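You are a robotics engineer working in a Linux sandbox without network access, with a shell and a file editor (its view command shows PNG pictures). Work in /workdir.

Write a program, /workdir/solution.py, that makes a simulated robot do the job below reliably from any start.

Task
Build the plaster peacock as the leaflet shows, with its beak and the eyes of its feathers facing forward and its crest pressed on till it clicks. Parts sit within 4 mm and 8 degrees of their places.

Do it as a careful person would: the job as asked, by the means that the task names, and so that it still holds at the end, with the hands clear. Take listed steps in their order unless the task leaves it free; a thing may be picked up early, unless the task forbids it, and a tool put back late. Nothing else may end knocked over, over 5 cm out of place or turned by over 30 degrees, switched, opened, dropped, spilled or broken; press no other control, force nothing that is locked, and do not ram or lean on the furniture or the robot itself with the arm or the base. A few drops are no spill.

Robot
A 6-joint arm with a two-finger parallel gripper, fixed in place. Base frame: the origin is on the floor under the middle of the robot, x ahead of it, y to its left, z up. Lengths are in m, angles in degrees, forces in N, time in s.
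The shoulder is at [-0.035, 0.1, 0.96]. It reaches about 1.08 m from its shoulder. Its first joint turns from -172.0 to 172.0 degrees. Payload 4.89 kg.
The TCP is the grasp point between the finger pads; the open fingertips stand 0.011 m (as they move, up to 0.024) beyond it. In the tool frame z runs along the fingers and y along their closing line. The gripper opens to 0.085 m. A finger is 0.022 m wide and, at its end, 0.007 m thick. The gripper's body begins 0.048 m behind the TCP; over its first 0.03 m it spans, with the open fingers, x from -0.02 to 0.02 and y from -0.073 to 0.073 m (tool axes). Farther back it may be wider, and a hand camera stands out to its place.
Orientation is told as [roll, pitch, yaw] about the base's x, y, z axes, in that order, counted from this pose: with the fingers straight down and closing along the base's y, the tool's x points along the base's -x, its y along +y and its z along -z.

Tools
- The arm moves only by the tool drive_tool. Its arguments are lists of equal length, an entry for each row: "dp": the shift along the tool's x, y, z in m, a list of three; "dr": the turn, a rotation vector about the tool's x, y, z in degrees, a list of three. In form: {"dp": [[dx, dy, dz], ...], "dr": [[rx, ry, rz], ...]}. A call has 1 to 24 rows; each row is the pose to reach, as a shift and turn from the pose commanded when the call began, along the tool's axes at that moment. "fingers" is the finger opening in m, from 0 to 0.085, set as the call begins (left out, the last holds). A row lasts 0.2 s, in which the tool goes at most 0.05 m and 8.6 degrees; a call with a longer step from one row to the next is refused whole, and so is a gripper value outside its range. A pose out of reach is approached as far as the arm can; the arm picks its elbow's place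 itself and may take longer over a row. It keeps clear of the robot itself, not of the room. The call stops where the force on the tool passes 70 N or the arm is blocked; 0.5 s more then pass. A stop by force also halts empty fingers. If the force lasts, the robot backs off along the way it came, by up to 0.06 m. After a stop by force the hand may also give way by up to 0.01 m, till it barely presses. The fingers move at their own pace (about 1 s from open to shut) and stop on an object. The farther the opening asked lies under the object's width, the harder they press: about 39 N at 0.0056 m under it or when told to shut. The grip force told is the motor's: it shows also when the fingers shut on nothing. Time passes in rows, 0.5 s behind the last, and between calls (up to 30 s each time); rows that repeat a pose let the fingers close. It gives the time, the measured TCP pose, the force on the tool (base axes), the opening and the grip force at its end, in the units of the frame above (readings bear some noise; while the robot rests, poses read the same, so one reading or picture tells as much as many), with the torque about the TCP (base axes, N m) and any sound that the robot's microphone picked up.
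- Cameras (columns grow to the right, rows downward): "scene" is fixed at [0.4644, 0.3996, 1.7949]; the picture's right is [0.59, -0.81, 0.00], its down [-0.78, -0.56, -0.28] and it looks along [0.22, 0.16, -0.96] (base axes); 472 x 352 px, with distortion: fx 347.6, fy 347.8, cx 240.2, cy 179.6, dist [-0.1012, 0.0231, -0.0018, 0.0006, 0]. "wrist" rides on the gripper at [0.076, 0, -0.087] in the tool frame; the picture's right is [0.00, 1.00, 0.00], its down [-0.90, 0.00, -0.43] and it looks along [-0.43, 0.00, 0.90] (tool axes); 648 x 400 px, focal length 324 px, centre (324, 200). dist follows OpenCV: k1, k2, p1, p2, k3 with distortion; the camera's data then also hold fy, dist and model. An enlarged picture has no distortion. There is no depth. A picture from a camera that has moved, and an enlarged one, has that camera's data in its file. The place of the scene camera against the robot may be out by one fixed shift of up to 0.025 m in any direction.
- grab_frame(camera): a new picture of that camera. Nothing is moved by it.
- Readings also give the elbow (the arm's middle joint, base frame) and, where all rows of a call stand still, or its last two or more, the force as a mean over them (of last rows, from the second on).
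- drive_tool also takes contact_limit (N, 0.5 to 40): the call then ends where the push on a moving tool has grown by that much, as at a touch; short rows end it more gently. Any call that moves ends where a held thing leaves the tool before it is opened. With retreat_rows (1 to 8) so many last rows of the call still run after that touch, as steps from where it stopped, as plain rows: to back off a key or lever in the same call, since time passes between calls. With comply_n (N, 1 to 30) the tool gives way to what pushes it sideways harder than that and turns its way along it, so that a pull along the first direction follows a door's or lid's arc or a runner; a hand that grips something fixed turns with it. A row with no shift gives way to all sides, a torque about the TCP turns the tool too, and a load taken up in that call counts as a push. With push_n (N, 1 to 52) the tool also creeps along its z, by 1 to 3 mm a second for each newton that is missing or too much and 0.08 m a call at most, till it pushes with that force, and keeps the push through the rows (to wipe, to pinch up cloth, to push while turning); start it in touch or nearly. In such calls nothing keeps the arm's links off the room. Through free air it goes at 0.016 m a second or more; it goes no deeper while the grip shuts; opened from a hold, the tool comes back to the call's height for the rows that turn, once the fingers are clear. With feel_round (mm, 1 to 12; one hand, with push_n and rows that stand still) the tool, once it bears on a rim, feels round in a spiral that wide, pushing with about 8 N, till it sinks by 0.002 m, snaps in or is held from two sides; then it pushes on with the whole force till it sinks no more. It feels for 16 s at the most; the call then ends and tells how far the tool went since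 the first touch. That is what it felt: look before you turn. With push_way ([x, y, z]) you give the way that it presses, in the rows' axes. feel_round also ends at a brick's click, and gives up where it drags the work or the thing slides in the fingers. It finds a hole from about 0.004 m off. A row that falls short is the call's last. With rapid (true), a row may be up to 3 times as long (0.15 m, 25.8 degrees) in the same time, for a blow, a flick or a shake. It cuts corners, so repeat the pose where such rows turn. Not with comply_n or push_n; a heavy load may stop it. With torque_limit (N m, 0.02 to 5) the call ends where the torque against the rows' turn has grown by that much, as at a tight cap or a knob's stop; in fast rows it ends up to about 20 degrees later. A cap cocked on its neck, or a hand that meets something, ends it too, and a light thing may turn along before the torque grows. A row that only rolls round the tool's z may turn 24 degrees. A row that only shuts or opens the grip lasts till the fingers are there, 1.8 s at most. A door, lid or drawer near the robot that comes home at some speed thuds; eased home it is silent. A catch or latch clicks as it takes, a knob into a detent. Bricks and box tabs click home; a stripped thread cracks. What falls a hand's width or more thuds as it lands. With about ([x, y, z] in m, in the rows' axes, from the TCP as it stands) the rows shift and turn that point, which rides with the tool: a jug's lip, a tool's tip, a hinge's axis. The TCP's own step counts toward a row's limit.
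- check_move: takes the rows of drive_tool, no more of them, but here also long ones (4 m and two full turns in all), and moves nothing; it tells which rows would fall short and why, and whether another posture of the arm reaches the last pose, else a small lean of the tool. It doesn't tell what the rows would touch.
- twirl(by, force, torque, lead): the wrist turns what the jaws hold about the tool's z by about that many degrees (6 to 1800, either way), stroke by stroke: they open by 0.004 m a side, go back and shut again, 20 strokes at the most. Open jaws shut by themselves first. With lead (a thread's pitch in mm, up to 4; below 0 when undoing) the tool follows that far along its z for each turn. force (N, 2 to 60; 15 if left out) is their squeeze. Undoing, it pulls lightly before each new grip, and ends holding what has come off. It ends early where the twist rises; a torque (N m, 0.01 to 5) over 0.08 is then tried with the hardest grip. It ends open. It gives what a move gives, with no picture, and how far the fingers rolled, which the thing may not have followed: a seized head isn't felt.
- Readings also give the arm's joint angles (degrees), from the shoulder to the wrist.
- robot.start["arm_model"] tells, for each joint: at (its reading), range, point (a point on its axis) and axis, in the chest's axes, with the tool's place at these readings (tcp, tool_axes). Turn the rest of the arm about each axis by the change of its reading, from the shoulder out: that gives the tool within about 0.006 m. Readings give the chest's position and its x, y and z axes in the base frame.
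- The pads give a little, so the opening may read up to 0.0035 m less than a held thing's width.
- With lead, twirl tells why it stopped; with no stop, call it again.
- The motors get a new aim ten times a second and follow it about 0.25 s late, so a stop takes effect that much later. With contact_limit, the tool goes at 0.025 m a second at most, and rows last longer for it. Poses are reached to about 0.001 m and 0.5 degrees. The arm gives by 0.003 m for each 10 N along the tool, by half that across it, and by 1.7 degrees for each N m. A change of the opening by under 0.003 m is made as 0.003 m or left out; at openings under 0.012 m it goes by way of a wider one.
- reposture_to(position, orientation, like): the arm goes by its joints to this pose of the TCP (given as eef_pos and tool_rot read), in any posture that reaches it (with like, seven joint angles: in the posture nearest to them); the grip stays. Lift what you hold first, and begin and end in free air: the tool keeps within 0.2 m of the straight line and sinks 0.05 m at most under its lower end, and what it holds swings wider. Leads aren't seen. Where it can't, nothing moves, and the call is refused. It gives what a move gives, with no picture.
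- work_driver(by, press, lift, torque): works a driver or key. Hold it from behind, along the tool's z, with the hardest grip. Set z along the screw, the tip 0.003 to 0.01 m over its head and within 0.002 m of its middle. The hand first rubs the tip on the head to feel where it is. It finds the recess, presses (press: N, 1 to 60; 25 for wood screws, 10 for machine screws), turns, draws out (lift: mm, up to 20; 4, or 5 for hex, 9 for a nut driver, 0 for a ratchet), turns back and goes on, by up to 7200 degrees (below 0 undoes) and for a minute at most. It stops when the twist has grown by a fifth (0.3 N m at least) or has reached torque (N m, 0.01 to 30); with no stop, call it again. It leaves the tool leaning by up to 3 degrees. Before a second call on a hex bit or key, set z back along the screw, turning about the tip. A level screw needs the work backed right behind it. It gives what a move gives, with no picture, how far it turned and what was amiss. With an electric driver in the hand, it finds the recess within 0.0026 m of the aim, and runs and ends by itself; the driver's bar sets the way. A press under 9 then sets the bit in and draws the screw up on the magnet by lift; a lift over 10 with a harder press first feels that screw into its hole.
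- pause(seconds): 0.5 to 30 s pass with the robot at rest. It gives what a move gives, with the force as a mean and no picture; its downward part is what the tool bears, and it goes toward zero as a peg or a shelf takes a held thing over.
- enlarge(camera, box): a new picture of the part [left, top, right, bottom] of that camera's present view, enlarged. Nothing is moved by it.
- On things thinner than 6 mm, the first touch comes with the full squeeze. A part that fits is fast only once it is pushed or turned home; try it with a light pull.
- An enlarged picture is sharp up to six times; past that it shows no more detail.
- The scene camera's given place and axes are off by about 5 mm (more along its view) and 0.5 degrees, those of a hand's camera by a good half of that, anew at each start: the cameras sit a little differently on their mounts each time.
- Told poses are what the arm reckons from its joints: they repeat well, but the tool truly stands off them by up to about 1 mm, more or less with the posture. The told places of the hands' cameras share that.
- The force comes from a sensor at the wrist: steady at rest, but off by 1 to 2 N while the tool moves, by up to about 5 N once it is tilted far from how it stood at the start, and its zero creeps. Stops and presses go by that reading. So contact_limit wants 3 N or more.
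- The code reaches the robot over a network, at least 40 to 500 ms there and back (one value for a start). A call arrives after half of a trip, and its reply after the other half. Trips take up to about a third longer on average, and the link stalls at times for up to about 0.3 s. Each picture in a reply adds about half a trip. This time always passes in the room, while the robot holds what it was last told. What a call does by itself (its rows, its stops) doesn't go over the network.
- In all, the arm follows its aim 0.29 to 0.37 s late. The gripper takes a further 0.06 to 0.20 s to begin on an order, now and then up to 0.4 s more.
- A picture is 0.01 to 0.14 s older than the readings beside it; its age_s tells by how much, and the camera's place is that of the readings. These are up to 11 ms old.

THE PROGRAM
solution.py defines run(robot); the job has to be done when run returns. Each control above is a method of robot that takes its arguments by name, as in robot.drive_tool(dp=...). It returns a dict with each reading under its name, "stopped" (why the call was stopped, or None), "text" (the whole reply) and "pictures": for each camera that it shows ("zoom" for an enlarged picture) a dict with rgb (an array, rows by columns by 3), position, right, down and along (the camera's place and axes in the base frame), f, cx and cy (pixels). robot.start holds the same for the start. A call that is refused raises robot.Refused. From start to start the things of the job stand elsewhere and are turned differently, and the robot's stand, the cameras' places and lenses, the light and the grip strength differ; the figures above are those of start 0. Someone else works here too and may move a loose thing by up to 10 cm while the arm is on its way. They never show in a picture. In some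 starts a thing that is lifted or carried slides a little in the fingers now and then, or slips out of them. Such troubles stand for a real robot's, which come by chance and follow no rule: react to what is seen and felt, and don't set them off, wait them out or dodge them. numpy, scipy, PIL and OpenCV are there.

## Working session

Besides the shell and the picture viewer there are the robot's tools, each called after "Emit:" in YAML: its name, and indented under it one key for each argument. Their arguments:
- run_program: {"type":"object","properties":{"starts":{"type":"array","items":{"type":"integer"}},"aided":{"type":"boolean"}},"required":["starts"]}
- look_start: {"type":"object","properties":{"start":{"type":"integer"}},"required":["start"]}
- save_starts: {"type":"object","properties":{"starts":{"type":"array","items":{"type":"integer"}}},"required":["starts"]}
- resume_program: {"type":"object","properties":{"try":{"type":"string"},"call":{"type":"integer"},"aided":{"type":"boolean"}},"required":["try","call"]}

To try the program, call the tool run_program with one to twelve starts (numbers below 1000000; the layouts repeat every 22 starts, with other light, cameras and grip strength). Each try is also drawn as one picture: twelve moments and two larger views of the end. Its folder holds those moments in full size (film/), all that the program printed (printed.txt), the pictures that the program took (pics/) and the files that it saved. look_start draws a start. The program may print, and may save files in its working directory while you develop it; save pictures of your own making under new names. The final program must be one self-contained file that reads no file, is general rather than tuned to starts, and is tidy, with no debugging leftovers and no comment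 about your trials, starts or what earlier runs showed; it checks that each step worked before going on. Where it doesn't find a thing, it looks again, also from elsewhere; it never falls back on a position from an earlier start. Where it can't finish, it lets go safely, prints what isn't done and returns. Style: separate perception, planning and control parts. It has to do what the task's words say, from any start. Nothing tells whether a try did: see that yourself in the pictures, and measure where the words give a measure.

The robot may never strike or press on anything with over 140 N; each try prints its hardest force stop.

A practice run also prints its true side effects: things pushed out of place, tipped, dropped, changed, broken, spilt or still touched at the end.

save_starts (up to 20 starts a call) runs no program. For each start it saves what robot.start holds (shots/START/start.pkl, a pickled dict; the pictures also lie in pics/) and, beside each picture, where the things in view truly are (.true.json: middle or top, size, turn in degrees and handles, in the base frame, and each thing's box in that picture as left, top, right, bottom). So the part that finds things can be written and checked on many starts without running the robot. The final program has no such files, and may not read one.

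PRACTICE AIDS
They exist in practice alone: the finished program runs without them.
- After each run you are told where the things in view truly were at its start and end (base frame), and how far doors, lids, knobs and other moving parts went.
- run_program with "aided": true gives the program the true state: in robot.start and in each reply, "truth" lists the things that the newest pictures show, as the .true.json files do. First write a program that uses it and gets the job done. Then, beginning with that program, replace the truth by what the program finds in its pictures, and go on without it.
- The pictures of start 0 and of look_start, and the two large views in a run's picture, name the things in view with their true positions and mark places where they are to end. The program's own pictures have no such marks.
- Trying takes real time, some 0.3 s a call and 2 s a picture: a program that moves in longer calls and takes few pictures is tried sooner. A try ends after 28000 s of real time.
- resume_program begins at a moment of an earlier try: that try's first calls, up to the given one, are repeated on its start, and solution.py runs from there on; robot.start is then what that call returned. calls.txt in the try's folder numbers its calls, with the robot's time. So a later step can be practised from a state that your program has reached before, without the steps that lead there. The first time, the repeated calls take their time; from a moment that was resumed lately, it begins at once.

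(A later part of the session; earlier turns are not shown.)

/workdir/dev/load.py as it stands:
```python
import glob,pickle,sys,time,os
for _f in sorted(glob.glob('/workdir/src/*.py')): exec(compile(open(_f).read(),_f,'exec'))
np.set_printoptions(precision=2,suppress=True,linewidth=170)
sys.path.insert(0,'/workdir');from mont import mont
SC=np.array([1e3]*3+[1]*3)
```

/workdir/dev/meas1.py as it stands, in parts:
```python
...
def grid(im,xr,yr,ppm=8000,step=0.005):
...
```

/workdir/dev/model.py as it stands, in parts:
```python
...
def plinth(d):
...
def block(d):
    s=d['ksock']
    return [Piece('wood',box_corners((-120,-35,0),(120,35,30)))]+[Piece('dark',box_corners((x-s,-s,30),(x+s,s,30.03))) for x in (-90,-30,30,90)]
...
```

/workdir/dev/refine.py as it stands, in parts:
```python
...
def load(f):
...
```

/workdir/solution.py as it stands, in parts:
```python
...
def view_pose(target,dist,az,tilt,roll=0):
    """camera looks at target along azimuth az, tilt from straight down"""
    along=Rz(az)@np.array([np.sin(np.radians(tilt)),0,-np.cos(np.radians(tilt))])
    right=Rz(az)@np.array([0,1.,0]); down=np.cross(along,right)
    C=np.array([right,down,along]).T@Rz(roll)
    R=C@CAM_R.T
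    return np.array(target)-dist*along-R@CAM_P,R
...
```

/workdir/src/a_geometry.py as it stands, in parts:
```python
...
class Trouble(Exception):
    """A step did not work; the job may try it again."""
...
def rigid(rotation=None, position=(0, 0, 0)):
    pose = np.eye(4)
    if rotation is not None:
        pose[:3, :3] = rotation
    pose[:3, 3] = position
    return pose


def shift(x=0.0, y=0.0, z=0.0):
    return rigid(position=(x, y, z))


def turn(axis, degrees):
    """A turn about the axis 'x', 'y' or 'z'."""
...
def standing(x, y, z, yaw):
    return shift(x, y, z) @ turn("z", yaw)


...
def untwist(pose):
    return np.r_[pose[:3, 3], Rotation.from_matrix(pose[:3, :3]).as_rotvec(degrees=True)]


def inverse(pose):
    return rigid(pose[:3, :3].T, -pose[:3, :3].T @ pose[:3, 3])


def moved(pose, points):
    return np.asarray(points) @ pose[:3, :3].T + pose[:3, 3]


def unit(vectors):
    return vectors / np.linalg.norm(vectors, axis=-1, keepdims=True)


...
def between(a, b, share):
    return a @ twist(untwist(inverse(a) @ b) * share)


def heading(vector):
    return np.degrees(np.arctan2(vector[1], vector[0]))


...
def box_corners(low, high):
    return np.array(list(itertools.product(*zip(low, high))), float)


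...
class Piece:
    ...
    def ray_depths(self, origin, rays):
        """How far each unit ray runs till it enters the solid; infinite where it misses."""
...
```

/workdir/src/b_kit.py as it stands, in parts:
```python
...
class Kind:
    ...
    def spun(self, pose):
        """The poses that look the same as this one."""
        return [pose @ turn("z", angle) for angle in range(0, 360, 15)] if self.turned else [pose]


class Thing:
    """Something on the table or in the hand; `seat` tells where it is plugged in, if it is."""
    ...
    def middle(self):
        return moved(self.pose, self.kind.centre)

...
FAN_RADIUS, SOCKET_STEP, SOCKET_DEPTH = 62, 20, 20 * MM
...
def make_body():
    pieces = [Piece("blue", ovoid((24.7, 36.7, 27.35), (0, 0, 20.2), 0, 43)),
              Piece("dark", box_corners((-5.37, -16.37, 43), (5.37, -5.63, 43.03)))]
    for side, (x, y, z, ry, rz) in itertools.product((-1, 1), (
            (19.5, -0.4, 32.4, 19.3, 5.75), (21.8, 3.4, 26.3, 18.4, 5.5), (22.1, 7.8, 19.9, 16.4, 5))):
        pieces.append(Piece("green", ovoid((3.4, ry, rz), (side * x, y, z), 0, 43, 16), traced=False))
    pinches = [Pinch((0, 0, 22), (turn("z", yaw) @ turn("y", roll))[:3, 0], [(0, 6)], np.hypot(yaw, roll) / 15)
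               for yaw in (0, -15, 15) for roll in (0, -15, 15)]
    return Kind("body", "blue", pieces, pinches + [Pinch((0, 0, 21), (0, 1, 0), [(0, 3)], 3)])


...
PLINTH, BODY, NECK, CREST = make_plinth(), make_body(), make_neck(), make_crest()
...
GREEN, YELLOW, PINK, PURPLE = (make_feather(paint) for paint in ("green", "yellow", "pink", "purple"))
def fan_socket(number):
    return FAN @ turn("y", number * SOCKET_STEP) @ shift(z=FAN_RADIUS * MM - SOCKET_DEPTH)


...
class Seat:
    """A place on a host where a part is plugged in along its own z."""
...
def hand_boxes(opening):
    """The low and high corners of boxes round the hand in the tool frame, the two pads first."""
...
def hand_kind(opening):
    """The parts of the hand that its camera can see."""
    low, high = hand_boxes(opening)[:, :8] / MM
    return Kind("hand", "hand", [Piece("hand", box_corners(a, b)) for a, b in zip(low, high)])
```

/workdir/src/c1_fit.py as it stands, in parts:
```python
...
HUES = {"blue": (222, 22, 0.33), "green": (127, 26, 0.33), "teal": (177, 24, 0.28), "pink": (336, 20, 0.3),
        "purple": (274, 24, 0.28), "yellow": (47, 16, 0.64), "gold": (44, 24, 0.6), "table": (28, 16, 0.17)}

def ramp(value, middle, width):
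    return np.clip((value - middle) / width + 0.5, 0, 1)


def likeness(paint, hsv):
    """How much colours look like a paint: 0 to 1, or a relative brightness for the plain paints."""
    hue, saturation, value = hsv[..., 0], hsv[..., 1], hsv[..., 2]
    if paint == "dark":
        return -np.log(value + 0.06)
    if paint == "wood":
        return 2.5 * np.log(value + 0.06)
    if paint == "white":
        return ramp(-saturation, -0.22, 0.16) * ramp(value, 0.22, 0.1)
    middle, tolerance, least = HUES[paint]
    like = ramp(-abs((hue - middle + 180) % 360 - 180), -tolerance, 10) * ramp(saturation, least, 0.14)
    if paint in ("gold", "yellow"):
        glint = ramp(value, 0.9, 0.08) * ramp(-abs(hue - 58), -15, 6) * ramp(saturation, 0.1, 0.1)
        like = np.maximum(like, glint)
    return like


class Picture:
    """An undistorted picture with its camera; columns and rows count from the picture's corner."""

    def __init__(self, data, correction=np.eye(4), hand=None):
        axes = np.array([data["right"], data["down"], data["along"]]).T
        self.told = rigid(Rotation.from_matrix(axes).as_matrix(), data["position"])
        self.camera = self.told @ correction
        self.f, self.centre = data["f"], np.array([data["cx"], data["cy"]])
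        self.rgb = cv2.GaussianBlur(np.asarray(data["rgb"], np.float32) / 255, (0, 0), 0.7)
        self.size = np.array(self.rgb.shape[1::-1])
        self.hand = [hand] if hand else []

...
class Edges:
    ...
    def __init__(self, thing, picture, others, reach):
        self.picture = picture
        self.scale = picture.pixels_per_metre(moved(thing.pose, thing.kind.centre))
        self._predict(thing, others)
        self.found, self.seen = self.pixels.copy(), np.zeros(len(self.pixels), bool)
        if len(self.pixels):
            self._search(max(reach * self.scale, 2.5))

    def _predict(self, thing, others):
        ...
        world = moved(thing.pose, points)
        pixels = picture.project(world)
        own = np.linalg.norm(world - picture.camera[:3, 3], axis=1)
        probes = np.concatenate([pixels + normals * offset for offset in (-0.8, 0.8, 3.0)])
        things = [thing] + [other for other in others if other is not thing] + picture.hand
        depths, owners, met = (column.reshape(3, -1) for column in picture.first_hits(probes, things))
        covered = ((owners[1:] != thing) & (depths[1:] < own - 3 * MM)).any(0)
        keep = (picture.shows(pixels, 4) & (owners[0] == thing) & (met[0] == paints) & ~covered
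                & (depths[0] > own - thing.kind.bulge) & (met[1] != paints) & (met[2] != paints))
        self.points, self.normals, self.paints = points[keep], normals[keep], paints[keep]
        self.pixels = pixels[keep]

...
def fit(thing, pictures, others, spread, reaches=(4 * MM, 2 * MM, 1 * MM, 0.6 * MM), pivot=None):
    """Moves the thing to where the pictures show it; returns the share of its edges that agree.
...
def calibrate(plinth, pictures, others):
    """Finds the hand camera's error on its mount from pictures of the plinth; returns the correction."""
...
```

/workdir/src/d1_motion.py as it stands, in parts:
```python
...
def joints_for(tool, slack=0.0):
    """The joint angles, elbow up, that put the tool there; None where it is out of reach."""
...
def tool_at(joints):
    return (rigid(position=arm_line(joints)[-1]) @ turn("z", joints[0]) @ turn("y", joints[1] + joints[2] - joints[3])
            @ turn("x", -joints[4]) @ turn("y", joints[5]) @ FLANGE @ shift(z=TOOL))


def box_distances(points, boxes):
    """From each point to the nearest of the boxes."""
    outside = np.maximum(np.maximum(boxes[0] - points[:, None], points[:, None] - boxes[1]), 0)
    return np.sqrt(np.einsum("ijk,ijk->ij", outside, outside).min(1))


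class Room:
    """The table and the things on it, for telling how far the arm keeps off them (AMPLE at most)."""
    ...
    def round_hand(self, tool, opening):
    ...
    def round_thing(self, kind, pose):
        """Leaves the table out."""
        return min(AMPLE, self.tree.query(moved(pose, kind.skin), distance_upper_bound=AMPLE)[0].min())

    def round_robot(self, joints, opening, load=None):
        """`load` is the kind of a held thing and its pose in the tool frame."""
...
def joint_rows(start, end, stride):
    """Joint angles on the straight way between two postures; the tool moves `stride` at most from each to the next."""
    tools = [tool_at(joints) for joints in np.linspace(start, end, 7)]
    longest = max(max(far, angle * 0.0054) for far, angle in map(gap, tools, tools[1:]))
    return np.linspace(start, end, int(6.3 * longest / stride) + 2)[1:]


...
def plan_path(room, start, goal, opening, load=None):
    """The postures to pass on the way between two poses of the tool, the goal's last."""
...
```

```bash
cd /workdir; cat > src/d2_grips.py <<'E'


# ============================================================================
# Planning: grips, and how to bring a part to its seat
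# ============================================================================

STAND_OFF = 55 * MM
HOVER = 25 * MM


class Grip:
    """The tool's pose in a thing's frame, and the thing's width between the pads."""

    def __init__(self, kind, tool, width, cost=0.0):
        self.kind, self.tool, self.width, self.cost = kind, tool, width, cost
        self.opening = min(width + 22 * MM, WIDEST)

    @functools.cached_property
    def shows_peg(self):
        """Whether the camera can see the end of the thing's peg, if it has one."""
        camera = (self.tool @ CAMERA)[:3, 3]
        to_peg = unit(camera * (1, 1, 0)) * 5.5 * MM + UP * 3 * MM - camera
        depth = min(piece.ray_depths(camera, unit(to_peg)[None])[0] for piece in self.kind.pieces)
        in_view = unit(to_peg) @ (self.tool @ CAMERA)[:3, 2] > 0.92
        return not self.kind.pegged or (in_view and depth > np.linalg.norm(to_peg) - 6 * MM)

    def poses(self, pose, way_out):
        """Tool poses at a thing: gripping it, backed off from it, and drawing it out."""
        tool = pose @ self.tool
        return [tool, rigid(position=way_out) @ tool, tool @ shift(z=-STAND_OFF),
                rigid(position=way_out / 2) @ tool, tool @ shift(z=-STAND_OFF / 2)]

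    def clearances(self, room, poses):
        yield room.round_hand(poses[0], self.width)
        for tool in poses:
            yield room.round_hand(tool, self.opening)


@functools.lru_cache(maxsize=None)
def grips_of(kind):
    """All grips in which the pads close squarely on a pinch and nothing else of the hand touches."""
    grips = []
    for pinch, side in itertools.product(kind.pinches, (1, -1)):
        line = side * np.array(pinch.line, float)
        down = unit(line * line[2] - UP)
        base = rigid(np.c_[np.cross(line, down), line, down], np.array(pinch.middle) * MM)
        for angle, (rank, (x, z)) in itertools.product(range(-180, 180, 10), enumerate(pinch.spots)):
            tool = base @ turn("y", angle) @ shift(-x * MM, 0, -z * MM)
            local = moved(inverse(tool), kind.skin)
            between_pads = local[(abs(local[:, 0]) < 11 * MM) & (abs(local[:, 2] - 4 * MM) < 19 * MM), 1]
            width, offset = np.ptp(between_pads), (between_pads.max() + between_pads.min()) / 2
            cost = pinch.cost + 0.1 * rank + 0.6 * min(abs(angle) / 45, 2) ** 2
            grip, local = Grip(kind, tool @ shift(y=offset), width, cost), local - (0, offset, 0)
            passing = np.vstack([local + UP * back for back in (0, 0.02, 0.04)])
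            if (abs(offset) < 2 * MM and box_distances(local, hand_boxes(round(width, 3))[:, 2:]).min() > 3 * MM
                    and box_distances(passing, hand_boxes(round(grip.opening, 3))).min() > 4 * MM):
                grips.append(grip)
    return sorted(grips, key=lambda grip: grip.cost)


class Stop:
    """A pose in which a thing rests, on the table or in a seat."""

    def __init__(self, pose, seat=None, cost=0.0):
        self.pose, self.seat, self.cost = pose, seat, cost
        self.way_out = pose[:3, 2] * (seat.depth + HOVER) if seat else UP * 1.5 * HOVER


def berth_merit(room, grip, pose, way_out, least, slack=0.0):
    """How well the arm can grip a thing at a pose and draw it out; None if it keeps less than `least` off things."""
    downward = -pose[2, :3] @ grip.tool[:3, 2]
    if downward < 0.4:
        return None
    poses = grip.poses(pose, way_out)
    postures = list(itertools.takewhile(lambda joints: joints is not None, (joints_for(p, slack) for p in poses)))
    if len(postures) < len(poses) or np.ptp(postures, axis=0).max() > 60:
        return None
    free = AMPLE
    for clearance in itertools.chain(grip.clearances(room, poses), map(room.round_arm, poses[:3], postures)):
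        free = min(free, clearance)
        if free < least:
            return None
    return min(free / (12 * MM), 1) + min(np.min(postures, axis=0)[2], 36) / 40 + downward


class Transfer:
    """Ways to bring a thing to one of its goals, if need be by putting it down and gripping it anew."""

    def __init__(self, world, thing, goals, keep_free=()):
        self.world, self.thing, self.goals, self.keep_free = world, thing, goals, list(keep_free)
        self.room = Room(world.without(thing), world.level)
        self.berths = {}

    def berth(self, grip, stop, taking=False):
        """The merit of a grip at a stop and the thing's pose there, or None."""
        if stop.seat and not taking and (not grip.shows_peg or (stop in self.goals and grip.cost > 1.6)):
            return None
        if (grip, stop) not in self.berths:
            least, slack = (4 * MM, 0) if grip in grips_of(grip.kind) else (2 * MM, 3)
            merits = [(berth_merit(self.room, grip, pose, stop.way_out, least, slack), pose)
                      for pose in grip.kind.spun(stop.pose)]
            self.berths[grip, stop] = max(((merit - stop.cost, pose) for merit, pose in merits if merit is not None),
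                                          key=lambda berth: berth[0], default=None)
        return self.berths[grip, stop]

    @functools.cached_property
    def rests(self):
        """Where the thing can be put down for a while."""
        kind, world = self.thing.kind, self.world
        if kind.name == "feather":
            seats = [Seat(block, socket @ turn("z", yaw), SOCKET_DEPTH) for block in world.all_of(BLOCK)
                     for socket in BLOCK_SOCKETS if world.vacant(block.pose @ socket, self.thing)
                     for yaw in (0, 90, 180, 270)]
            return [Stop(seat.pose, seat) for seat in seats]
        rests = kind.rests if self.thing.pose[2, 2] < -0.7 else kind.rests[:1]
        return [Stop(standing(x, y, world.level, yaw) @ rest, cost=cost + (rest is not rests[0]))
                for x, y, cost in free_spots(world, self.thing, self.keep_free) for rest in rests
                for yaw in range(0, 30 if kind.turned and rest is rests[0] else 360, 30)]

    def stages(self):
        """The goals, then the rests that are one grip away from these, and so on."""
        stops = self.goals
        for _ in range(2):
            yield stops
            onward = (grip for grip in grips_of(self.thing.kind) if any(self.berth(grip, stop) for stop in stops))
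            onward = list(itertools.islice(onward, 12 if stops is self.goals else 120))
            stops = [rest for rest in self.rests if any(self.berth(grip, rest) for grip in onward)]
        yield stops

    def best(self, offers):
        """From (merit, grip) pairs the best that leads on: how many rests it needs, its merit, grip and stop."""
        for detours, stops in enumerate(self.stages()):
            options = []
            for merit, grip in sorted(offers, key=lambda offer: -offer[0]):
                berths = [(berth, stop) for stop in stops if (berth := self.berth(grip, stop))]
                if berths:
                    (there, pose), stop = max(berths, key=lambda pair: pair[0][0])
                    options.append((detours, merit + there, grip, Stop(pose, stop.seat)))
                if len(options) == 8:
                    break
            if options:
                return max(options, key=lambda option: option[1])
        return None

    def pick(self, avoid=()):
        """The best way from where the thing lies: rests needed, merit, grip, and the thing's pose for that grip."""
        here = Stop(self.thing.pose, self.thing.seat)
        offers = [(berth[0] - grip.cost - sum(grip is bad for bad in avoid), grip) for grip in grips_of(self.thing.kind)
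                  if (berth := self.berth(grip, here, taking=True))]
        best = self.best(offers)
        return best and (*best[:3], self.berth(best[2], here, taking=True)[1])

    def drop(self, grip):
        """The stop to bring the thing to in the grip that it has; any rest where none leads on."""
        best = self.best([(0, grip)]) or Transfer(self.world, self.thing, self.rests).best([(0, grip)])
        return best and best[3]


def free_spots(world, thing, keep_free, count=3):
    """Roomy places on the table within easy reach: x, y and a cost."""
    room = world.table.room(world.without(thing) + keep_free)
    places = world.table.places().reshape(-1, 2)
    reach = np.linalg.norm(places - SHOULDER[:2], axis=1)
    costs = (12 * np.maximum(0.11 - room.ravel(), 0) + 8 * np.maximum(abs(reach - 0.66) - 0.14, 0)
             + 0.5 * np.linalg.norm(places - thing.middle[:2], axis=1))
    costs[room.ravel() < thing.kind.radius + 10 * MM] = np.inf
    spots = []
    while len(spots) < count and np.isfinite(costs.min()):
        spots.append((*places[costs.argmin()], costs.min()))
        costs[np.linalg.norm(places - spots[-1][:2], axis=1) < 0.12] = np.inf
    return spots


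# ============================================================================
# Planning: where the plinth has to stand for the arm to reach all its seats
# ============================================================================

def finished_layout():
    """All parts with their poses on the plinth, in the order of the steps."""
    poses, layout = {PLINTH: np.eye(4)}, []
    for step in STEPS:
        for place in step.places:
            poses[step.kind] = poses[step.host] @ place
            layout.append((step, Thing(step.kind, poses[step.kind])))
    return layout


@functools.lru_cache(maxsize=None)
def seat_grips(index):
    """Good grips for a part of the finished layout that keep the hand off the earlier parts, with the part's pose."""
    layout = finished_layout()
    step, part = layout[index]
    earlier = [other for at, (its, other) in enumerate(layout) if at < index or (at > index and its is step)]
    room, found = Room(earlier + [Thing(PLINTH, np.eye(4))], 0.0), []
    for grip, pose in itertools.product(grips_of(step.kind), step.kind.spun(part.pose)[::2]):
        poses = grip.poses(pose, pose[:3, 2] * (step.depth + HOVER))
        if grip.cost < 0.45 and grip.shows_peg and poses[0][2, 2] < -0.4 and all(
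                clearance > 8 * MM for clearance in grip.clearances(room, poses)):
            found.append((grip, pose))
    return found[:24]


class Site:
    """Tells whether the rest of the peacock can be built with the plinth at a pose, and how to slide it there."""

    STRIDE, SWING, SPAN = 15 * MM, 10, 16

    def __init__(self, world, ignored=()):
        self.world, self.plinth = world, world.one_of(PLINTH)
        self.loose = [thing for thing in world.without(self.plinth, *ignored) if not world.built_in(thing)]
        self.tasks, gone = [], set()
        for index, (step, part) in enumerate(finished_layout()):
            if world.open_seats(step) is None or world.open_seats(step):
                around = [thing for thing in self.loose if thing.kind not in gone]
                self.tasks.append((index, step, Room(around, world.level)))
            if part.pose[0, 3] >= 0:
                gone.add(step.kind)

    def serves(self, site, least, slack):
        for task in list(self.tasks):
            index, step, room = task
            options = [(grip, site @ pose) for grip, pose in seat_grips(index)]
            pose = options[0][1]
            way_out = pose[:3, 2] * (step.depth + HOVER)
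            if (all(berth_merit(room, grip, at, way_out, least, slack) is None for grip, at in options) or
                    min(room.round_thing(step.kind, at) for at in (pose, rigid(position=way_out) @ pose)) < least):
                self.tasks.sort(key=lambda other: other is not task)
                return False
        return True

    def slide(self, least, slack, longest):
        """The grip and the plinth's poses on the shortest slide to a place that serves, or None."""
        table, start = self.world.table, self.plinth.pose
        room, rim = table.room(self.loose), PLINTH.pieces[2].points
        rim = rim[rim[:, 2] == 0]

        def pose_of(state):
            return standing(*(start[:3, 3] + (state[0] * self.STRIDE, state[1] * self.STRIDE, 0)),
                            heading(start[:, 0]) + state[2] * self.SWING)

        def clearance(state):
            return table.look_up(room, moved(pose_of(state), rim)).min()

        shifts, swings = np.arange(-self.SPAN, self.SPAN + 1), np.arange(-18, 19)
        offsets = np.stack(np.meshgrid(shifts, shifts, indexing="ij"), -1)[:, :, None] * self.STRIDE
        free = np.stack([table.look_up(room, moved(pose_of((0, 0, swing)), rim)[:, :2] + offsets).min(-1)
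                         for swing in swings], -1)
        margin = min(9 * MM, clearance((0, 0, 0)) - MM)
        states = np.stack(np.meshgrid(shifts, shifts, swings, indexing="ij"), -1).reshape(-1, 3)
        lengths, parents = shortest_ways(free > margin, 1 + 60 * np.maximum(AMPLE - free, 0), len(states) // 2)
        around = Room(self.loose, self.world.level)
        for node in np.argsort(lengths):
            if lengths[node] * self.STRIDE > longest:
                return None
            if node == len(states) // 2 or states[node, :2].sum() % 2 or free.flat[node] < 9 * MM:
                continue
            if self.serves(pose_of(states[node]), least, slack):
                way = [node]
                while parents[way[0]] >= 0:
                    way.insert(0, parents[way[0]])
                poses = [pose_of(state) for state in straightened(
                    states[way], lambda state: clearance(state) >= min(free.flat[way].min(), 15 * MM) - 0.5 * MM)]
                grip = next((grip for grip in grips_of(PLINTH) if can_slide(around, grip, poses)), None)
                if grip:
                    return grip, poses
        return None


def shortest_ways(open_cells, weights, source):
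    """Dijkstra's lengths and parents over the open cells of a grid."""
    numbers = np.arange(open_cells.size).reshape(open_cells.shape)
    padded = np.pad(np.where(open_cells, numbers, -1), 1, constant_values=-1)
    links = []
    for step in itertools.product((-1, 0, 1), repeat=3):
        others = np.roll(padded, step, (0, 1, 2))[1:-1, 1:-1, 1:-1]
        linked = open_cells & (others >= 0) & any(step)
        links.append((weights[linked] * np.linalg.norm(step), others[linked], numbers[linked]))
    costs, sources, targets = map(np.concatenate, zip(*links))
    return dijkstra(coo_matrix((costs, (sources, targets)), (numbers.size,) * 2).tocsr(),
                    indices=source, return_predecessors=True)


def straightened(way, allowed):
    """States half a cell apart along a way through a grid, with its corners cut where that is allowed."""
    states, at = [way[0]], 0
    while at < len(way) - 1:
        for to in range(len(way) - 1, at, -1):
            line = np.linspace(way[at], way[to], 2 * abs(way[to] - way[at]).max() + 1)[1:]
            if to == at + 1 or all(map(allowed, line)):
                break
        states.extend(line)
        at = to
    return states


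def can_slide(room, grip, poses):
    tools = [pose @ grip.tool for pose in poses]
    if any(berth_merit(room, grip, pose, UP * 5 * MM, 6 * MM) is None for pose in (poses[0], poses[-1])):
        return False
    postures = [joints_for(tool) for tool in tools]
    return (all(joints is not None for joints in postures) and abs(np.diff(postures, axis=0)).max() < 30
            and all(room.round_robot(joints, grip.width) > 5 * MM for joints in postures)
            and Room([], room.level).round_hand(tools[0], grip.opening) > 5 * MM)


def plan_slide(world):
    """None if the plinth can stay; else the grip, its poses on the way, and the parts to clear away first."""
    if Site(world).serves(world.one_of(PLINTH).pose, 6 * MM, 0):
        return None
    small = [thing for thing in world.things if thing.kind in (BODY, NECK, CREST) and not thing.seat]
    for least, slack, longest in ((11 * MM, -6, 0.3), (8 * MM, -2, 0.7)):
        for count in range(len(small) + 1):
            for ignored in itertools.combinations(small, count):
                slide = Site(world, ignored).slide(least, slack, longest)
                if slide:
                    return (*slide, list(ignored))
    return None
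E
cat > src/c2_world.py <<'E'


# ============================================================================
# Perception: what is known of the table and the things on it
# ============================================================================

class Table:
    """A map of where the table's top is bare or bears known things."""

    CELL, REACH = 4 * MM, 1.4

    def __init__(self):
        self.usable = np.zeros((int(2 * self.REACH / self.CELL),) * 2, bool)

    def places(self):
        along = (np.arange(len(self.usable)) + 0.5) * self.CELL - self.REACH
        return np.stack(np.meshgrid(along, along, indexing="ij"), -1)

    def cells(self, points):
        index = np.clip(((points[..., :2] + self.REACH) / self.CELL).astype(int), 0, len(self.usable) - 1)
        return index[..., 0], index[..., 1]

    def look_up(self, layer, points):
        return layer[self.cells(points)]

    def room(self, things):
        """For each cell the distance to the table's edge or to the nearest of the things."""
        free = self.usable.astype(np.uint8)
        for thing in things:
            outline = np.column_stack(self.cells(moved(thing.pose, thing.kind.points))[::-1]).astype(np.int32)
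            cv2.fillConvexPoly(free, cv2.convexHull(outline), 0)
        return cv2.distanceTransform(free, cv2.DIST_L2, cv2.DIST_MASK_PRECISE) * self.CELL


class World:
    """The things that have been found, the table, and the height of its top."""

    def __init__(self):
        self.things, self.table, self.level = [], Table(), None

    def all_of(self, kind):
        return [thing for thing in self.things if thing.kind is kind]

    def one_of(self, kind):
        return next(iter(self.all_of(kind)), None)

    def without(self, *left_out):
        return [thing for thing in self.things if thing not in left_out]

    def riders(self, host):
        """The things that are plugged into a host, and those on them."""
        direct = [thing for thing in self.things if thing.seat and thing.seat.host is host]
        return direct + [rider for thing in direct for rider in self.riders(thing)]

    def put(self, thing, pose):
        """Gives a thing a new pose, and takes what is plugged into it along."""
        for rider in self.riders(thing):
            rider.pose = pose @ inverse(thing.pose) @ rider.pose
        thing.pose = pose

    def built_in(self, thing):
        return bool(thing.seat) and (thing.seat.host.kind is PLINTH or self.built_in(thing.seat.host))

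    def vacant(self, pose, mover=None):
        return not any(thing.seat and np.linalg.norm(thing.pose[:3, 3] - pose[:3, 3]) < 8 * MM
                       for thing in self.without(mover))

    def open_seats(self, step):
        """The seats that a step has still to fill; None while its host is not in place."""
        host = self.one_of(step.host)
        if host is None or not (host.kind is PLINTH or self.built_in(host)):
            return None
        return [Seat(host, place, step.depth) for place in step.places
                if not any(thing.seat and thing.seat.place is place for thing in self.things)]
E
cat > dev/truthworld.py <<'E'
KINDS={'plinth':PLINTH,'body':BODY,'neck':NECK,'crest':CREST,'block':BLOCK,'leaflet':LEAFLET,'green':GREEN,'yellow':YELLOW,'pink':PINK,'purple':PURPLE}
def truth_world(T):
    w=World();w.level=.74;seen=[]
    for o in T:
        n=o['name'].split();k=KINDS.get(n[0]) or KINDS.get(n[-1])
        if k is None or any(kk is k and np.linalg.norm(np.array(c)-o['centre'])<.03 for kk,c in seen): continue
        seen.append((k,o['centre']))
        p=standing(*o['centre'][:2],.74+k.foot,o['yaw'])
        if k is NECK: p=p@shift(y=.0062)
        if k is LEAFLET: p=p@shift(y=-.0965)
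        if o['tilt']>5 and k is NECK: p=standing(*o['centre'][:2],.74,o['yaw'])@shift(*(-moved(k.rests[1],k.centre))[:2])@k.rests[1]
        w.things.append(Thing(k,p))
    for t in w.things:
        if t.kind.name=='feather':
            for b in w.all_of(BLOCK):
                for s in BLOCK_SOCKETS:
                    if gap(b.pose@s,t.pose)[0]<.01: t.seat=Seat(b,s,SOCKET_DEPTH)
    return w
E
python - <<'E'
exec(open('/workdir/dev/load.py').read())
for k in (PLINTH,BODY,NECK,CREST,GREEN):
    t=time.time();g=grips_of(k);print(k.name,len(g),sum(x.shows_peg for x in g),sorted({round(x.width*1e3) for x in g}),'%.1fs'%(time.time()-t))
for i in range(10):
    t=time.time();s=seat_grips(i)
    print(i,len(s),[(int(np.sign((p@g.tool)[0,0] if i<7 else (p@g.tool)[1,0])),round(heading((-(p@g.tool)[2,2],-(p@g.tool)[0 if i<7 else 1,2]))),round(g.cost,2)) for g,p in s],'%.1fs'%(time.time()-t))
E
```

```text
Traceback (most recent call last):
  File "<stdin>", line 3, in <module>
  File "/workdir/src/d2_grips.py", line 55, in grips_of
    if (abs(offset) < 2 * MM and box_distances(local, hand_boxes(round(width, 3))[:, 2:]).min() > 3 * MM
                                                      ~~~~~~~~~~^^^^^^^^^^^^^^^^^
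  File "/workdir/src/b_kit.py", line 202, in hand_boxes
    half, tip = opening / 2 / MM, fingertip(opening) / MM
                                  ~~~~~~~~~^^^^^^^^^
  File "/workdir/src/b_kit.py", line 196, in fingertip
    return 24 * MM - 0.93 * (57 * MM - math.sqrt((57 * MM) ** 2 - (opening / 2 - 5 * MM) ** 2))
                                       ~~~~~~~~~^^^^^^^^^^^^^^^^^^^^^^^^^^^^^^^^^^^^^^^^^^^^^^
ValueError: math domain error
```

```bash
cd /workdir; python - <<'E'
s=open('src/d2_grips.py').read()
s=s.replace('''            if (abs(offset) < 2 * MM and box_distances(local''','''            if (abs(offset) < 2 * MM and width < WIDEST - 10 * MM
                    and box_distances(local''')
open('src/d2_grips.py','w').write(s)
E
cat > dev/t4.py <<'E'
exec(open('/workdir/dev/load.py').read())
for k in (PLINTH,BODY,NECK,CREST,GREEN):
    t=time.time();g=grips_of(k);print(k.name,len(g),sum(x.shows_peg for x in g),sorted({round(x.width*1e3) for x in g}),'%.1fs'%(time.time()-t))
for i in range(10):
    t=time.time();s=seat_grips(i)
    print(i,len(s),[(round(heading((p@g.tool)[:,0])),round(heading((-(p@g.tool)[2,2],-(p@g.tool)[0 if i<7 else 1,2]))),round(g.cost,2)) for g,p in s],'%.1fs'%(time.time()-t))
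E
python dev/t4.py
```

```text
plinth 6 6 [22] 0.4s
body 720 720 [51, 54, 55, 73] 2.6s
neck 2306 1998 [17, 21, 22, 23] 3.9s
crest 288 288 [18] 0.2s
feather 231 95 [9, 41] 0.5s
0 6 [(180, -60, 0.1), (0, -60, 0.1), (180, -50, 0.13), (0, -50, 0.13), (0, -40, 0.22), (0, -30, 0.37)] 0.0s
1 6 [(180, 60, 0.1), (0, 60, 0.1), (180, 50, 0.13), (0, 50, 0.13), (180, 40, 0.22), (180, 30, 0.37)] 0.0s
2 9 [(180, -40, 0.1), (0, -40, 0.1), (180, -50, 0.13), (180, -30, 0.13), (0, -30, 0.13), (0, -50, 0.13), (180, -60, 0.22), (0, -20, 0.22), (0, -10, 0.37)] 0.5s
3 9 [(180, 40, 0.1), (0, 40, 0.1), (180, 30, 0.13), (180, 50, 0.13), (0, 50, 0.13), (0, 30, 0.13), (180, 20, 0.22), (0, 60, 0.22), (180, 10, 0.37)] 0.0s
4 9 [(180, -20, 0.1), (0, -20, 0.1), (180, -30, 0.13), (180, -10, 0.13), (0, -10, 0.13), (0, -30, 0.13), (180, -40, 0.22), (0, 0, 0.22), (0, 10, 0.37)] 0.5s
5 9 [(180, 20, 0.1), (0, 20, 0.1), (180, 10, 0.13), (180, 30, 0.13), (0, 30, 0.13), (0, 10, 0.13), (180, 0, 0.22), (0, 40, 0.22), (180, -10, 0.37)] 0.0s
6 8 [(180, 0, 0.1), (0, 0, 0.1), (180, -10, 0.13), (180, 10, 0.13), (0, 10, 0.13), (0, -10, 0.13), (180, -20, 0.22), (0, 20, 0.22)] 0.5s
7 0 [] 0.1s
8 10 [(-90, 0, 0.0), (-90, -10, 0.03), (-90, 0, 0.1), (-90, -20, 0.12), (90, -10, 0.13), (-90, -10, 0.13), (-90, 10, 0.13), (-90, -20, 0.22), (-90, -30, 0.27), (-90, -30, 0.37)] 0.1s
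9 0 [] 0.5s
```

```bash
cd /workdir; sed -i 's/\[:, 2:\]).min() > 3 \* MM/[:, 2:]).min() > 1.5 * MM/; s/clearance > 8 \* MM for clearance in grip.clearances/clearance > 5 * MM for clearance in grip.clearances/' src/d2_grips.py; python dev/t4.py
```

```text
plinth 28 28 [22] 0.6s
body 720 720 [51, 54, 55, 73] 2.4s
neck 2364 2034 [17, 21, 22, 23] 3.8s
crest 288 288 [18] 0.1s
feather 291 111 [9, 41] 0.6s
0 13 [(180, -60, 0.0), (0, -60, 0.0), (180, -50, 0.03), (0, -50, 0.03), (180, -60, 0.1), (0, -60, 0.1), (180, -40, 0.12), (0, -40, 0.12), (180, -50, 0.13), (0, -50, 0.13), (0, -40, 0.22), (0, -30, 0.27), (0, -30, 0.37)] 0.0s
1 13 [(180, 60, 0.0), (0, 60, 0.0), (180, 50, 0.03), (0, 50, 0.03), (180, 60, 0.1), (0, 60, 0.1), (180, 40, 0.12), (0, 40, 0.12), (180, 50, 0.13), (0, 50, 0.13), (180, 40, 0.22), (180, 30, 0.27), (180, 30, 0.37)] 0.0s
2 19 [(180, -40, 0.0), (0, -40, 0.0), (180, -50, 0.03), (180, -30, 0.03), (0, -30, 0.03), (0, -50, 0.03), (180, -40, 0.1), (0, -40, 0.1), (180, -60, 0.12), (180, -20, 0.12), (0, -20, 0.12), (0, -60, 0.12), (180, -50, 0.13), (180, -30, 0.13), (0, -30, 0.13), (0, -50, 0.13), (180, -60, 0.22), (0, -20, 0.22), (0, -10, 0.37)] 0.6s
3 19 [(180, 40, 0.0), (0, 40, 0.0), (180, 30, 0.03), (180, 50, 0.03), (0, 50, 0.03), (0, 30, 0.03), (180, 40, 0.1), (0, 40, 0.1), (180, 20, 0.12), (180, 60, 0.12), (0, 60, 0.12), (0, 20, 0.12), (180, 30, 0.13), (180, 50, 0.13), (0, 50, 0.13), (0, 30, 0.13), (180, 20, 0.22), (0, 60, 0.22), (180, 10, 0.37)] 0.0s
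4 21 [(180, -20, 0.0), (0, -20, 0.0), (180, -30, 0.03), (180, -10, 0.03), (0, -10, 0.03), (0, -30, 0.03), (180, -20, 0.1), (0, -20, 0.1), (180, -40, 0.12), (180, 0, 0.12), (0, 0, 0.12), (0, -40, 0.12), (180, -30, 0.13), (180, -10, 0.13), (0, -10, 0.13), (0, -30, 0.13), (180, -40, 0.22), (0, 0, 0.22), (180, -50, 0.27), (180, -50, 0.37), (0, 10, 0.37)] 0.6s
5 21 [(180, 20, 0.0), (0, 20, 0.0), (180, 10, 0.03), (180, 30, 0.03), (0, 30, 0.03), (0, 10, 0.03), (180, 20, 0.1), (0, 20, 0.1), (180, 0, 0.12), (180, 40, 0.12), (0, 40, 0.12), (0, 0, 0.12), (180, 10, 0.13), (180, 30, 0.13), (0, 30, 0.13), (0, 10, 0.13), (180, 0, 0.22), (0, 40, 0.22), (0, 50, 0.27), (180, -10, 0.37), (0, 50, 0.37)] 0.0s
6 20 [(180, 0, 0.0), (0, 0, 0.0), (180, -10, 0.03), (180, 10, 0.03), (0, 10, 0.03), (0, -10, 0.03), (180, 0, 0.1), (0, 0, 0.1), (180, -20, 0.12), (180, 20, 0.12), (0, 20, 0.12), (0, -20, 0.12), (180, -10, 0.13), (180, 10, 0.13), (0, 10, 0.13), (0, -10, 0.13), (180, -20, 0.22), (0, 20, 0.22), (180, -30, 0.37), (0, 30, 0.37)] 0.6s
7 0 [] 0.1s
8 12 [(-90, 0, 0.0), (90, -10, 0.03), (-90, -10, 0.03), (90, 0, 0.1), (-90, 0, 0.1), (-90, -20, 0.12), (90, -10, 0.13), (-90, -10, 0.13), (-90, 10, 0.13), (-90, -20, 0.22), (-90, -30, 0.27), (-90, -30, 0.37)] 0.1s
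9 24 [(90, 0, 0.1), (120, 0, 0.1), (180, 0, 0.1), (-120, 0, 0.1), (-90, 0, 0.1), (-60, 0, 0.1), (0, 0, 0.1), (60, 0, 0.1), (-90, 0, 0.1), (-60, 0, 0.1), (0, 0, 0.1), (60, 0, 0.1), (90, 0, 0.1), (120, 0, 0.1), (180, 0, 0.1), (-120, 0, 0.1), (90, 10, 0.13), (120, 9, 0.13), (180, 0, 0.13), (-150, -5, 0.13), (-120, -9, 0.13), (-90, -10, 0.13), (-60, -9, 0.13), (-30, -5, 0.13)] 1.2s
```

```bash
cd /workdir; sed -i 's/\[:3, 0\], \[(0, 6)\], np.hypot/[:3, 0], [(0, 10)], np.hypot/; s/(0, 1, 0), \[(0, 3)\], 3)/(0, 1, 0), [(0, 6)], 3)/' src/b_kit.py
python - <<'E'
s=open('/workdir/src/c1_fit.py').read()
s=s.replace('''"gold": (44, 24, 0.6), "table": (28, 16, 0.17)}''','''"gold": (44, 24, 0.6)}''')
s=s.replace("return ramp(-saturation, -0.22, 0.16) * ramp(value, 0.22, 0.1)","return ramp(-saturation, -0.27, 0.3) * ramp(value, 0.22, 0.1)")
s=s.replace("own - thing.kind.bulge","own - 12 * MM")
s=s.replace("moved(thing.pose, thing.kind.centre)","thing.middle")
open('/workdir/src/c1_fit.py','w').write(s)
E
cat > src/e_control.py <<'E'


# ============================================================================
# Control: the arm, the fingers and the hand's camera
# ============================================================================

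class Arm:
    """Moves the tool. Rows are counted from the measured pose, so each call also takes up what the last one lacked."""

    def __init__(self, robot):
        self.robot, self.correction = robot, np.eye(4)
        self.note(robot.start)
        self.mount = inverse(self.pose) @ told_camera(robot.start["pictures"]["wrist"])

    def note(self, reply):
        axes = Rotation.from_euler("xyz", reply["tool_rot"], degrees=True).as_matrix() * (-1, 1, -1)
        self.pose, self.width = rigid(axes, reply["eef_pos"]), reply["gripper_width"]
        self.force, self.text = np.array(reply.get("mean force", reply["force"])), reply["text"]
        return reply["stopped"]

    def follow(self, poses, **options):
        """Runs through the poses, a row for each; returns why it was stopped, or None."""
        for first in range(0, len(poses), 22):
            steps = np.array([untwist(inverse(self.pose) @ pose) for pose in poses[first:first + 22]])
            try:
                stopped = self.note(self.robot.drive_tool(dp=steps[:, :3].tolist(), dr=steps[:, 3:].tolist(), **options))
            except self.robot.Refused as refusal:
                raise Trouble(f"a move was refused: {refusal}") from refusal
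            if stopped:
                return stopped
        return None

    def line(self, goal, stride=15 * MM, **options):
        far, angle = gap(self.pose, goal)
        count = int(max(far / stride, angle / 4)) + 1
        return self.follow([between(self.pose, goal, row / count) for row in range(1, count + 1)] + [goal], **options)

    def sweep(self, postures, **options):
        """Goes by the joints through the postures, halting at each."""
        for posture in postures:
            start = joints_for(self.pose, 30)
            if abs(posture - start).max() < 0.5:
                continue
            rows = joint_rows(start, posture, 36 * MM)
            rows = [(start + rows[0]) / 2, *rows[:-1], posture - (rows[0] - start) / 3, posture, posture]
            stopped = self.follow([tool_at(joints) for joints in rows], **options)
            if stopped or gap(self.pose, tool_at(posture))[0] > 10 * MM:
                raise Trouble(f"the arm was held up: {stopped or 'it fell short'}")

    def fingers(self, opening):
        self.note(self.robot.drive_tool(dp=[[0, 0, 0]] * 2, dr=[[0, 0, 0]] * 2, fingers=opening))

    def picture(self, points=None, box=(0, 0, 648, 400)):
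        """A picture of the hand's camera, enlarged to the points if some are given."""
        if points is not None:
            local = moved(inverse(self.pose @ self.mount @ self.correction), points)
            flat = np.clip((324, 200) + 324 * local[:, :2] / np.maximum(local[:, 2:], 0.02), 0, (648, 400))
            half = np.clip(((np.ptp(flat, axis=0) + 12) / (648, 400)).max(), 1 / 6, 1) * np.array([324, 200])
            middle = np.clip((flat.min(0) + flat.max(0)) / 2, half, (648, 400) - half)
            box = (*(middle - half), *(middle + half))
        data = self.robot.enlarge(camera="wrist", box=[int(round(edge)) for edge in box])["pictures"]["zoom"]
        self.pose = told_camera(data) @ inverse(self.mount)
        return Picture(data, self.correction, Thing(hand_kind(round(self.width, 3)), self.pose))
E
python - <<'E'
s=open('/workdir/src/c1_fit.py').read()
s=s.replace('''class Picture:''','''def told_camera(data):
    axes = np.array([data["right"], data["down"], data["along"]]).T
    return rigid(Rotation.from_matrix(axes).as_matrix(), data["position"])


class Picture:''')
s=s.replace('''        axes = np.array([data["right"], data["down"], data["along"]]).T
        self.told = rigid(Rotation.from_matrix(axes).as_matrix(), data["position"])
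''','''        self.told = told_camera(data)
''')
open('/workdir/src/c1_fit.py','w').write(s)
E
cat > dev/exp_common.py <<'E'
import pickle,time
np.set_printoptions(precision=2,suppress=True,linewidth=170)
SC=np.array([1e3]*3+[1]*3)
class Exp:
    def __init__(s,robot):
        s.robot=robot;s.arm=Arm(robot);s.w=truth_world(TRUTH);s.held=None;s.log=[]
    def go(s,tool,**kw):
        load=(s.held.kind,inverse(s.grip.tool)) if s.held else None
        room=Room(s.w.without(s.held),s.w.level)
        s.arm.sweep(plan_path(room,s.arm.pose,tool,round(kw.get('fingers',s.arm.width),3),load),**kw)
    def pic(s,name,points=None):
        p=s.arm.picture(points)
        if s.held: s.held.pose=s.arm.pose@inverse(s.grip.tool)
        s.log.append((name,(p.rgb*255).astype(np.uint8),p.camera,p.f,p.centre,s.arm.pose,s.arm.width,[(str(t),t.pose) for t in s.w.things]))
        return p
    def save(s): pickle.dump(s.log,open('log.pkl','wb'))
    def calib(s):
        pl=s.w.one_of(PLINTH);fan=moved(pl.pose,[0,.042,.068]);az=heading(fan-SHOULDER);pics=[]
        for dist,da,tilt,roll in ((.25,0,30,0),(.3,-60,35,0),(.4,0,35,-80),(.3,60,35,0),(.3,0,30,80)):
            s.go(view_pose(fan,dist,az+da,tilt,roll));pics.append(s.arm.picture(fan+box_corners([-.05]*3,[.05]*3)))
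        s.arm.correction=calibrate(pl,pics,s.w.things);s.w.level=pl.pose[2,3]
        print('cal',untwist(s.arm.correction)*SC,pl.pose[:3,3]*1e3)
        for t in s.w.without(pl): t.pose=shift(z=s.w.level-.74)@t.pose
    def fitp(s,t,p,spread,pivot=None,reaches=(4*MM,2*MM,1*MM,.6*MM),keep=True):
        p0=t.pose;q=fit(t,[p],s.w.things,spread,reaches,pivot);p1=t.pose;t.pose=p0
        print('   fit',t,untwist(inverse(p0)@p1)*SC,round(q,2),'' if keep else '(not kept)')
        if keep: s.w.put(t,p1)
        if t is s.held: s.grip.tool=inverse(t.pose)@s.arm.pose
    def st(s,tag,target=None):
        a=s.arm
        if s.held and target is not None:
            R=target[:3,:3];print(tag,'off',untwist(inverse(target)@a.pose@inverse(s.grip.tool))*SC,'F',a.force@R,'w %.1f'%(a.width*1e3))
        else: print(tag,'F',a.force,'w %.1f'%(a.width*1e3))
    def take(s,t,goals):
        n,m,g,pose=Transfer(s.w,t,goals).pick();t.pose=pose
        print('take',t,n,round(m,2),'tool in part',untwist(g.tool@turn('x',180))*SC)
        s.go(pose@g.tool@shift(z=-STAND_OFF),fingers=g.opening)
        p=s.pic('hover '+str(t));s.fitp(t,p,[.003,.003,.0003,.5,.5,3 if not t.kind.turned else .001])
        r=s.arm.line(t.pose@g.tool,5*MM,contact_limit=6);s.arm.follow([t.pose@g.tool]);print(' down',r,untwist(inverse(t.pose@g.tool)@s.arm.pose)*SC)
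        s.arm.fingers(0.);s.st(' shut')
        s.held=t;s.grip=Grip(t.kind,inverse(t.pose)@s.arm.pose,g.width,g.cost);s.grip.tool=shift(*((g.tool[:3,3]-s.grip.tool[:3,3])@g.tool[:3,1]*g.tool[:3,1]))@s.grip.tool
        way=Stop(t.pose,t.seat).way_out;t.seat=None
        print(' lift',s.arm.line(rigid(position=way)@s.arm.pose,5*MM,contact_limit=8))
        return Transfer(s.w,t,goals).drop(s.grip)
    def release(s,stop):
        t=s.held;t.pose=s.arm.pose@inverse(s.grip.tool);t.seat=stop.seat;s.arm.fingers(s.grip.opening);s.held=None
        s.arm.line(s.arm.pose@shift(z=-STAND_OFF))
E
cat > dev/mk.py <<'E'
import sys,glob,pickle
src=''.join(open(f).read() for f in sorted(glob.glob('/workdir/src/*.py')))
if len(sys.argv)>2:
    T=pickle.load(open(f'/workdir/data/{sys.argv[2]}.pkl','rb'))[0]
    if isinstance(T,dict): T=list(T.values())
    src+='\nTRUTH=%r\n'%T+open('/workdir/dev/truthworld.py').read()+open('/workdir/dev/exp_common.py').read()
if len(sys.argv)>1: src+=open(sys.argv[1]).read()
open('/workdir/solution.py','w').write(src)
E
cat > dev/exp1.py <<'E'
def run(robot):
    e=Exp(robot);a=e.arm;w=e.w
    print(sorted(str(t) for t in w.things))
    try:
        e.calib();pl=w.one_of(PLINTH)
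        t=w.one_of(PURPLE)
        seat=Seat(pl,fan_socket(0),SOCKET_DEPTH)
        stop=e.take(t,[Stop(seat.pose,seat)])
        aim=lambda h,x=0,y=0: seat.pose@shift(x*MM,y*MM,SOCKET_DEPTH+h*MM)@e.grip.tool
        mouth=lambda: seat.pose@shift(z=SOCKET_DEPTH)
        def look(tag,wide=False):
            p=e.pic(tag,None if wide else np.r_[moved(mouth(),box_corners((-.012,-.012,0),(.012,.012,0))),moved(a.pose@inverse(e.grip.tool),[(0,0,0),(0,0,.03)])])
            e.fitp(pl,p,[.002,.002,.0003,.05,.05,.5],mouth(),reaches=(2*MM,MM,.6*MM))
            e.fitp(t,p,[.003,.0005,.003,1,5,1],a.pose,keep=False)
            e.fitp(t,p,[.0003,.0005,.0003,.5,2,.5],a.pose,reaches=(2*MM,MM,.6*MM))
            e.st(tag,mouth())
        e.go(aim(25));look('hover',True)
        p=e.pic('2x',moved(a.pose@inverse(e.grip.tool),[(0,0,-.03),(0,0,.12),(.02,0,.1),(-.02,0,.1)]));e.fitp(t,p,[.003,.0005,.003,1,5,1],a.pose,keep=False)
        a.line(aim(8),5*MM);look('8mm')
        for x,y in ((0,0),(.5,0),(1,0),(1.5,0),(-.5,0),(-1,0),(-1.5,0),(0,.5),(0,1),(0,1.5),(0,-.5),(0,-1),(0,-1.5)):
            a.line(aim(5,x,y),1.5*MM);a.line(aim(2,x,y),1*MM);print('try',x,y);look('2mm')
            r=a.line(aim(-5,x,y),.5*MM,contact_limit=3.5);e.st(' pushed %s'%r,mouth())
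            if r: look('rim')
            elif x==y==0:
                r=a.line(aim(-26),1*MM,contact_limit=5);e.st(' bottom %s'%r,mouth());print(a.text)
            a.line(a.pose@inverse(e.grip.tool)@shift(z=.008-untwist(inverse(mouth())@a.pose@inverse(e.grip.tool))[2])@e.grip.tool,2*MM)
    finally: e.save()
E
python dev/t4.py | grep '^7'; python dev/mk.py dev/exp1.py 3; python -c "
import pickle;T=pickle.load(open('data/3.pkl','rb'))[0];print([(o['name'],o['centre'],o['yaw']) for o in (T.values() if isinstance(T,dict) else T)])"
```

```text
7 2 [(-90, -20, np.float64(0.12)), (-90, -30, np.float64(0.27))] 0.1s
[('peacock plinth', [0.46, 0.601, 0.788], -45.0), ('peacock body', [0.435, 0.433, 0.761], -113.0), ('peacock neck', [0.572, 0.376, 0.784], -83.0), ('green tail feather', [0.297, 0.863, 0.81], -20.0), ('yellow tail feather', [0.409, 0.822, 0.81], -20.0), ('pink tail feather', [0.703, 0.51, 0.81], -37.0), ('purple tail feather', [0.799, 0.438, 0.81], -37.0), ('peacock crest', [0.54, 0.427, 0.749], -114.0)]
```

```bash
cd /workdir; python dev/mk.py dev/exp1.py 8; cat > dev/t5.py <<'E'
exec(open('/workdir/dev/load.py').read());exec(open('/workdir/dev/truthworld.py').read())
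w=truth_world(pickle.load(open('data/8.pkl','rb'))[0]);print([str(t) for t in w.things])
pl=w.one_of(PLINTH);seat=Seat(pl,fan_socket(0),SOCKET_DEPTH);t=w.one_of(PURPLE)
t0=time.time();print(Transfer(w,t,[Stop(seat.pose,seat)]).pick(),time.time()-t0)
fan=moved(pl.pose,[0,.042,.068]);az=heading(fan-SHOULDER)
for dist,da,tilt,roll in ((.25,0,30,0),(.3,-60,35,0),(.4,0,35,-80),(.3,60,35,0),(.3,0,30,80)): print(joints_for(view_pose(fan,dist,az+da,tilt,roll)))
E
python dev/t5.py
```

```text
['plinth', 'body', 'neck', 'green feather', 'yellow feather', 'pink feather', 'purple feather', 'pink feather', 'yellow feather', 'green feather', 'crest', 'block', 'block', 'leaflet']
(0, np.float64(5.8), <__main__.Grip object at 0x7fd3b8b4ed60>, array([[ 0.79,  0.62,  0.  ,  0.84],
       [-0.62,  0.79,  0.  ,  0.34],
       [ 0.  ,  0.  ,  1.  ,  0.75],
       [ 0.  ,  0.  ,  0.  ,  1.  ]])) 0.8715968132019043
[ 37.52  38.03  69.41 111.85  89.2  -10.29]
[ 45.71  37.88  64.67 107.62  98.02  57.51]
[ 47.77  14.36 103.85 148.5  115.07 -79.01]
[ 29.54  37.66  64.23 103.82  80.72 -78.15]
[ 23.73  25.92  93.29 131.56  56.97  52.79]
```

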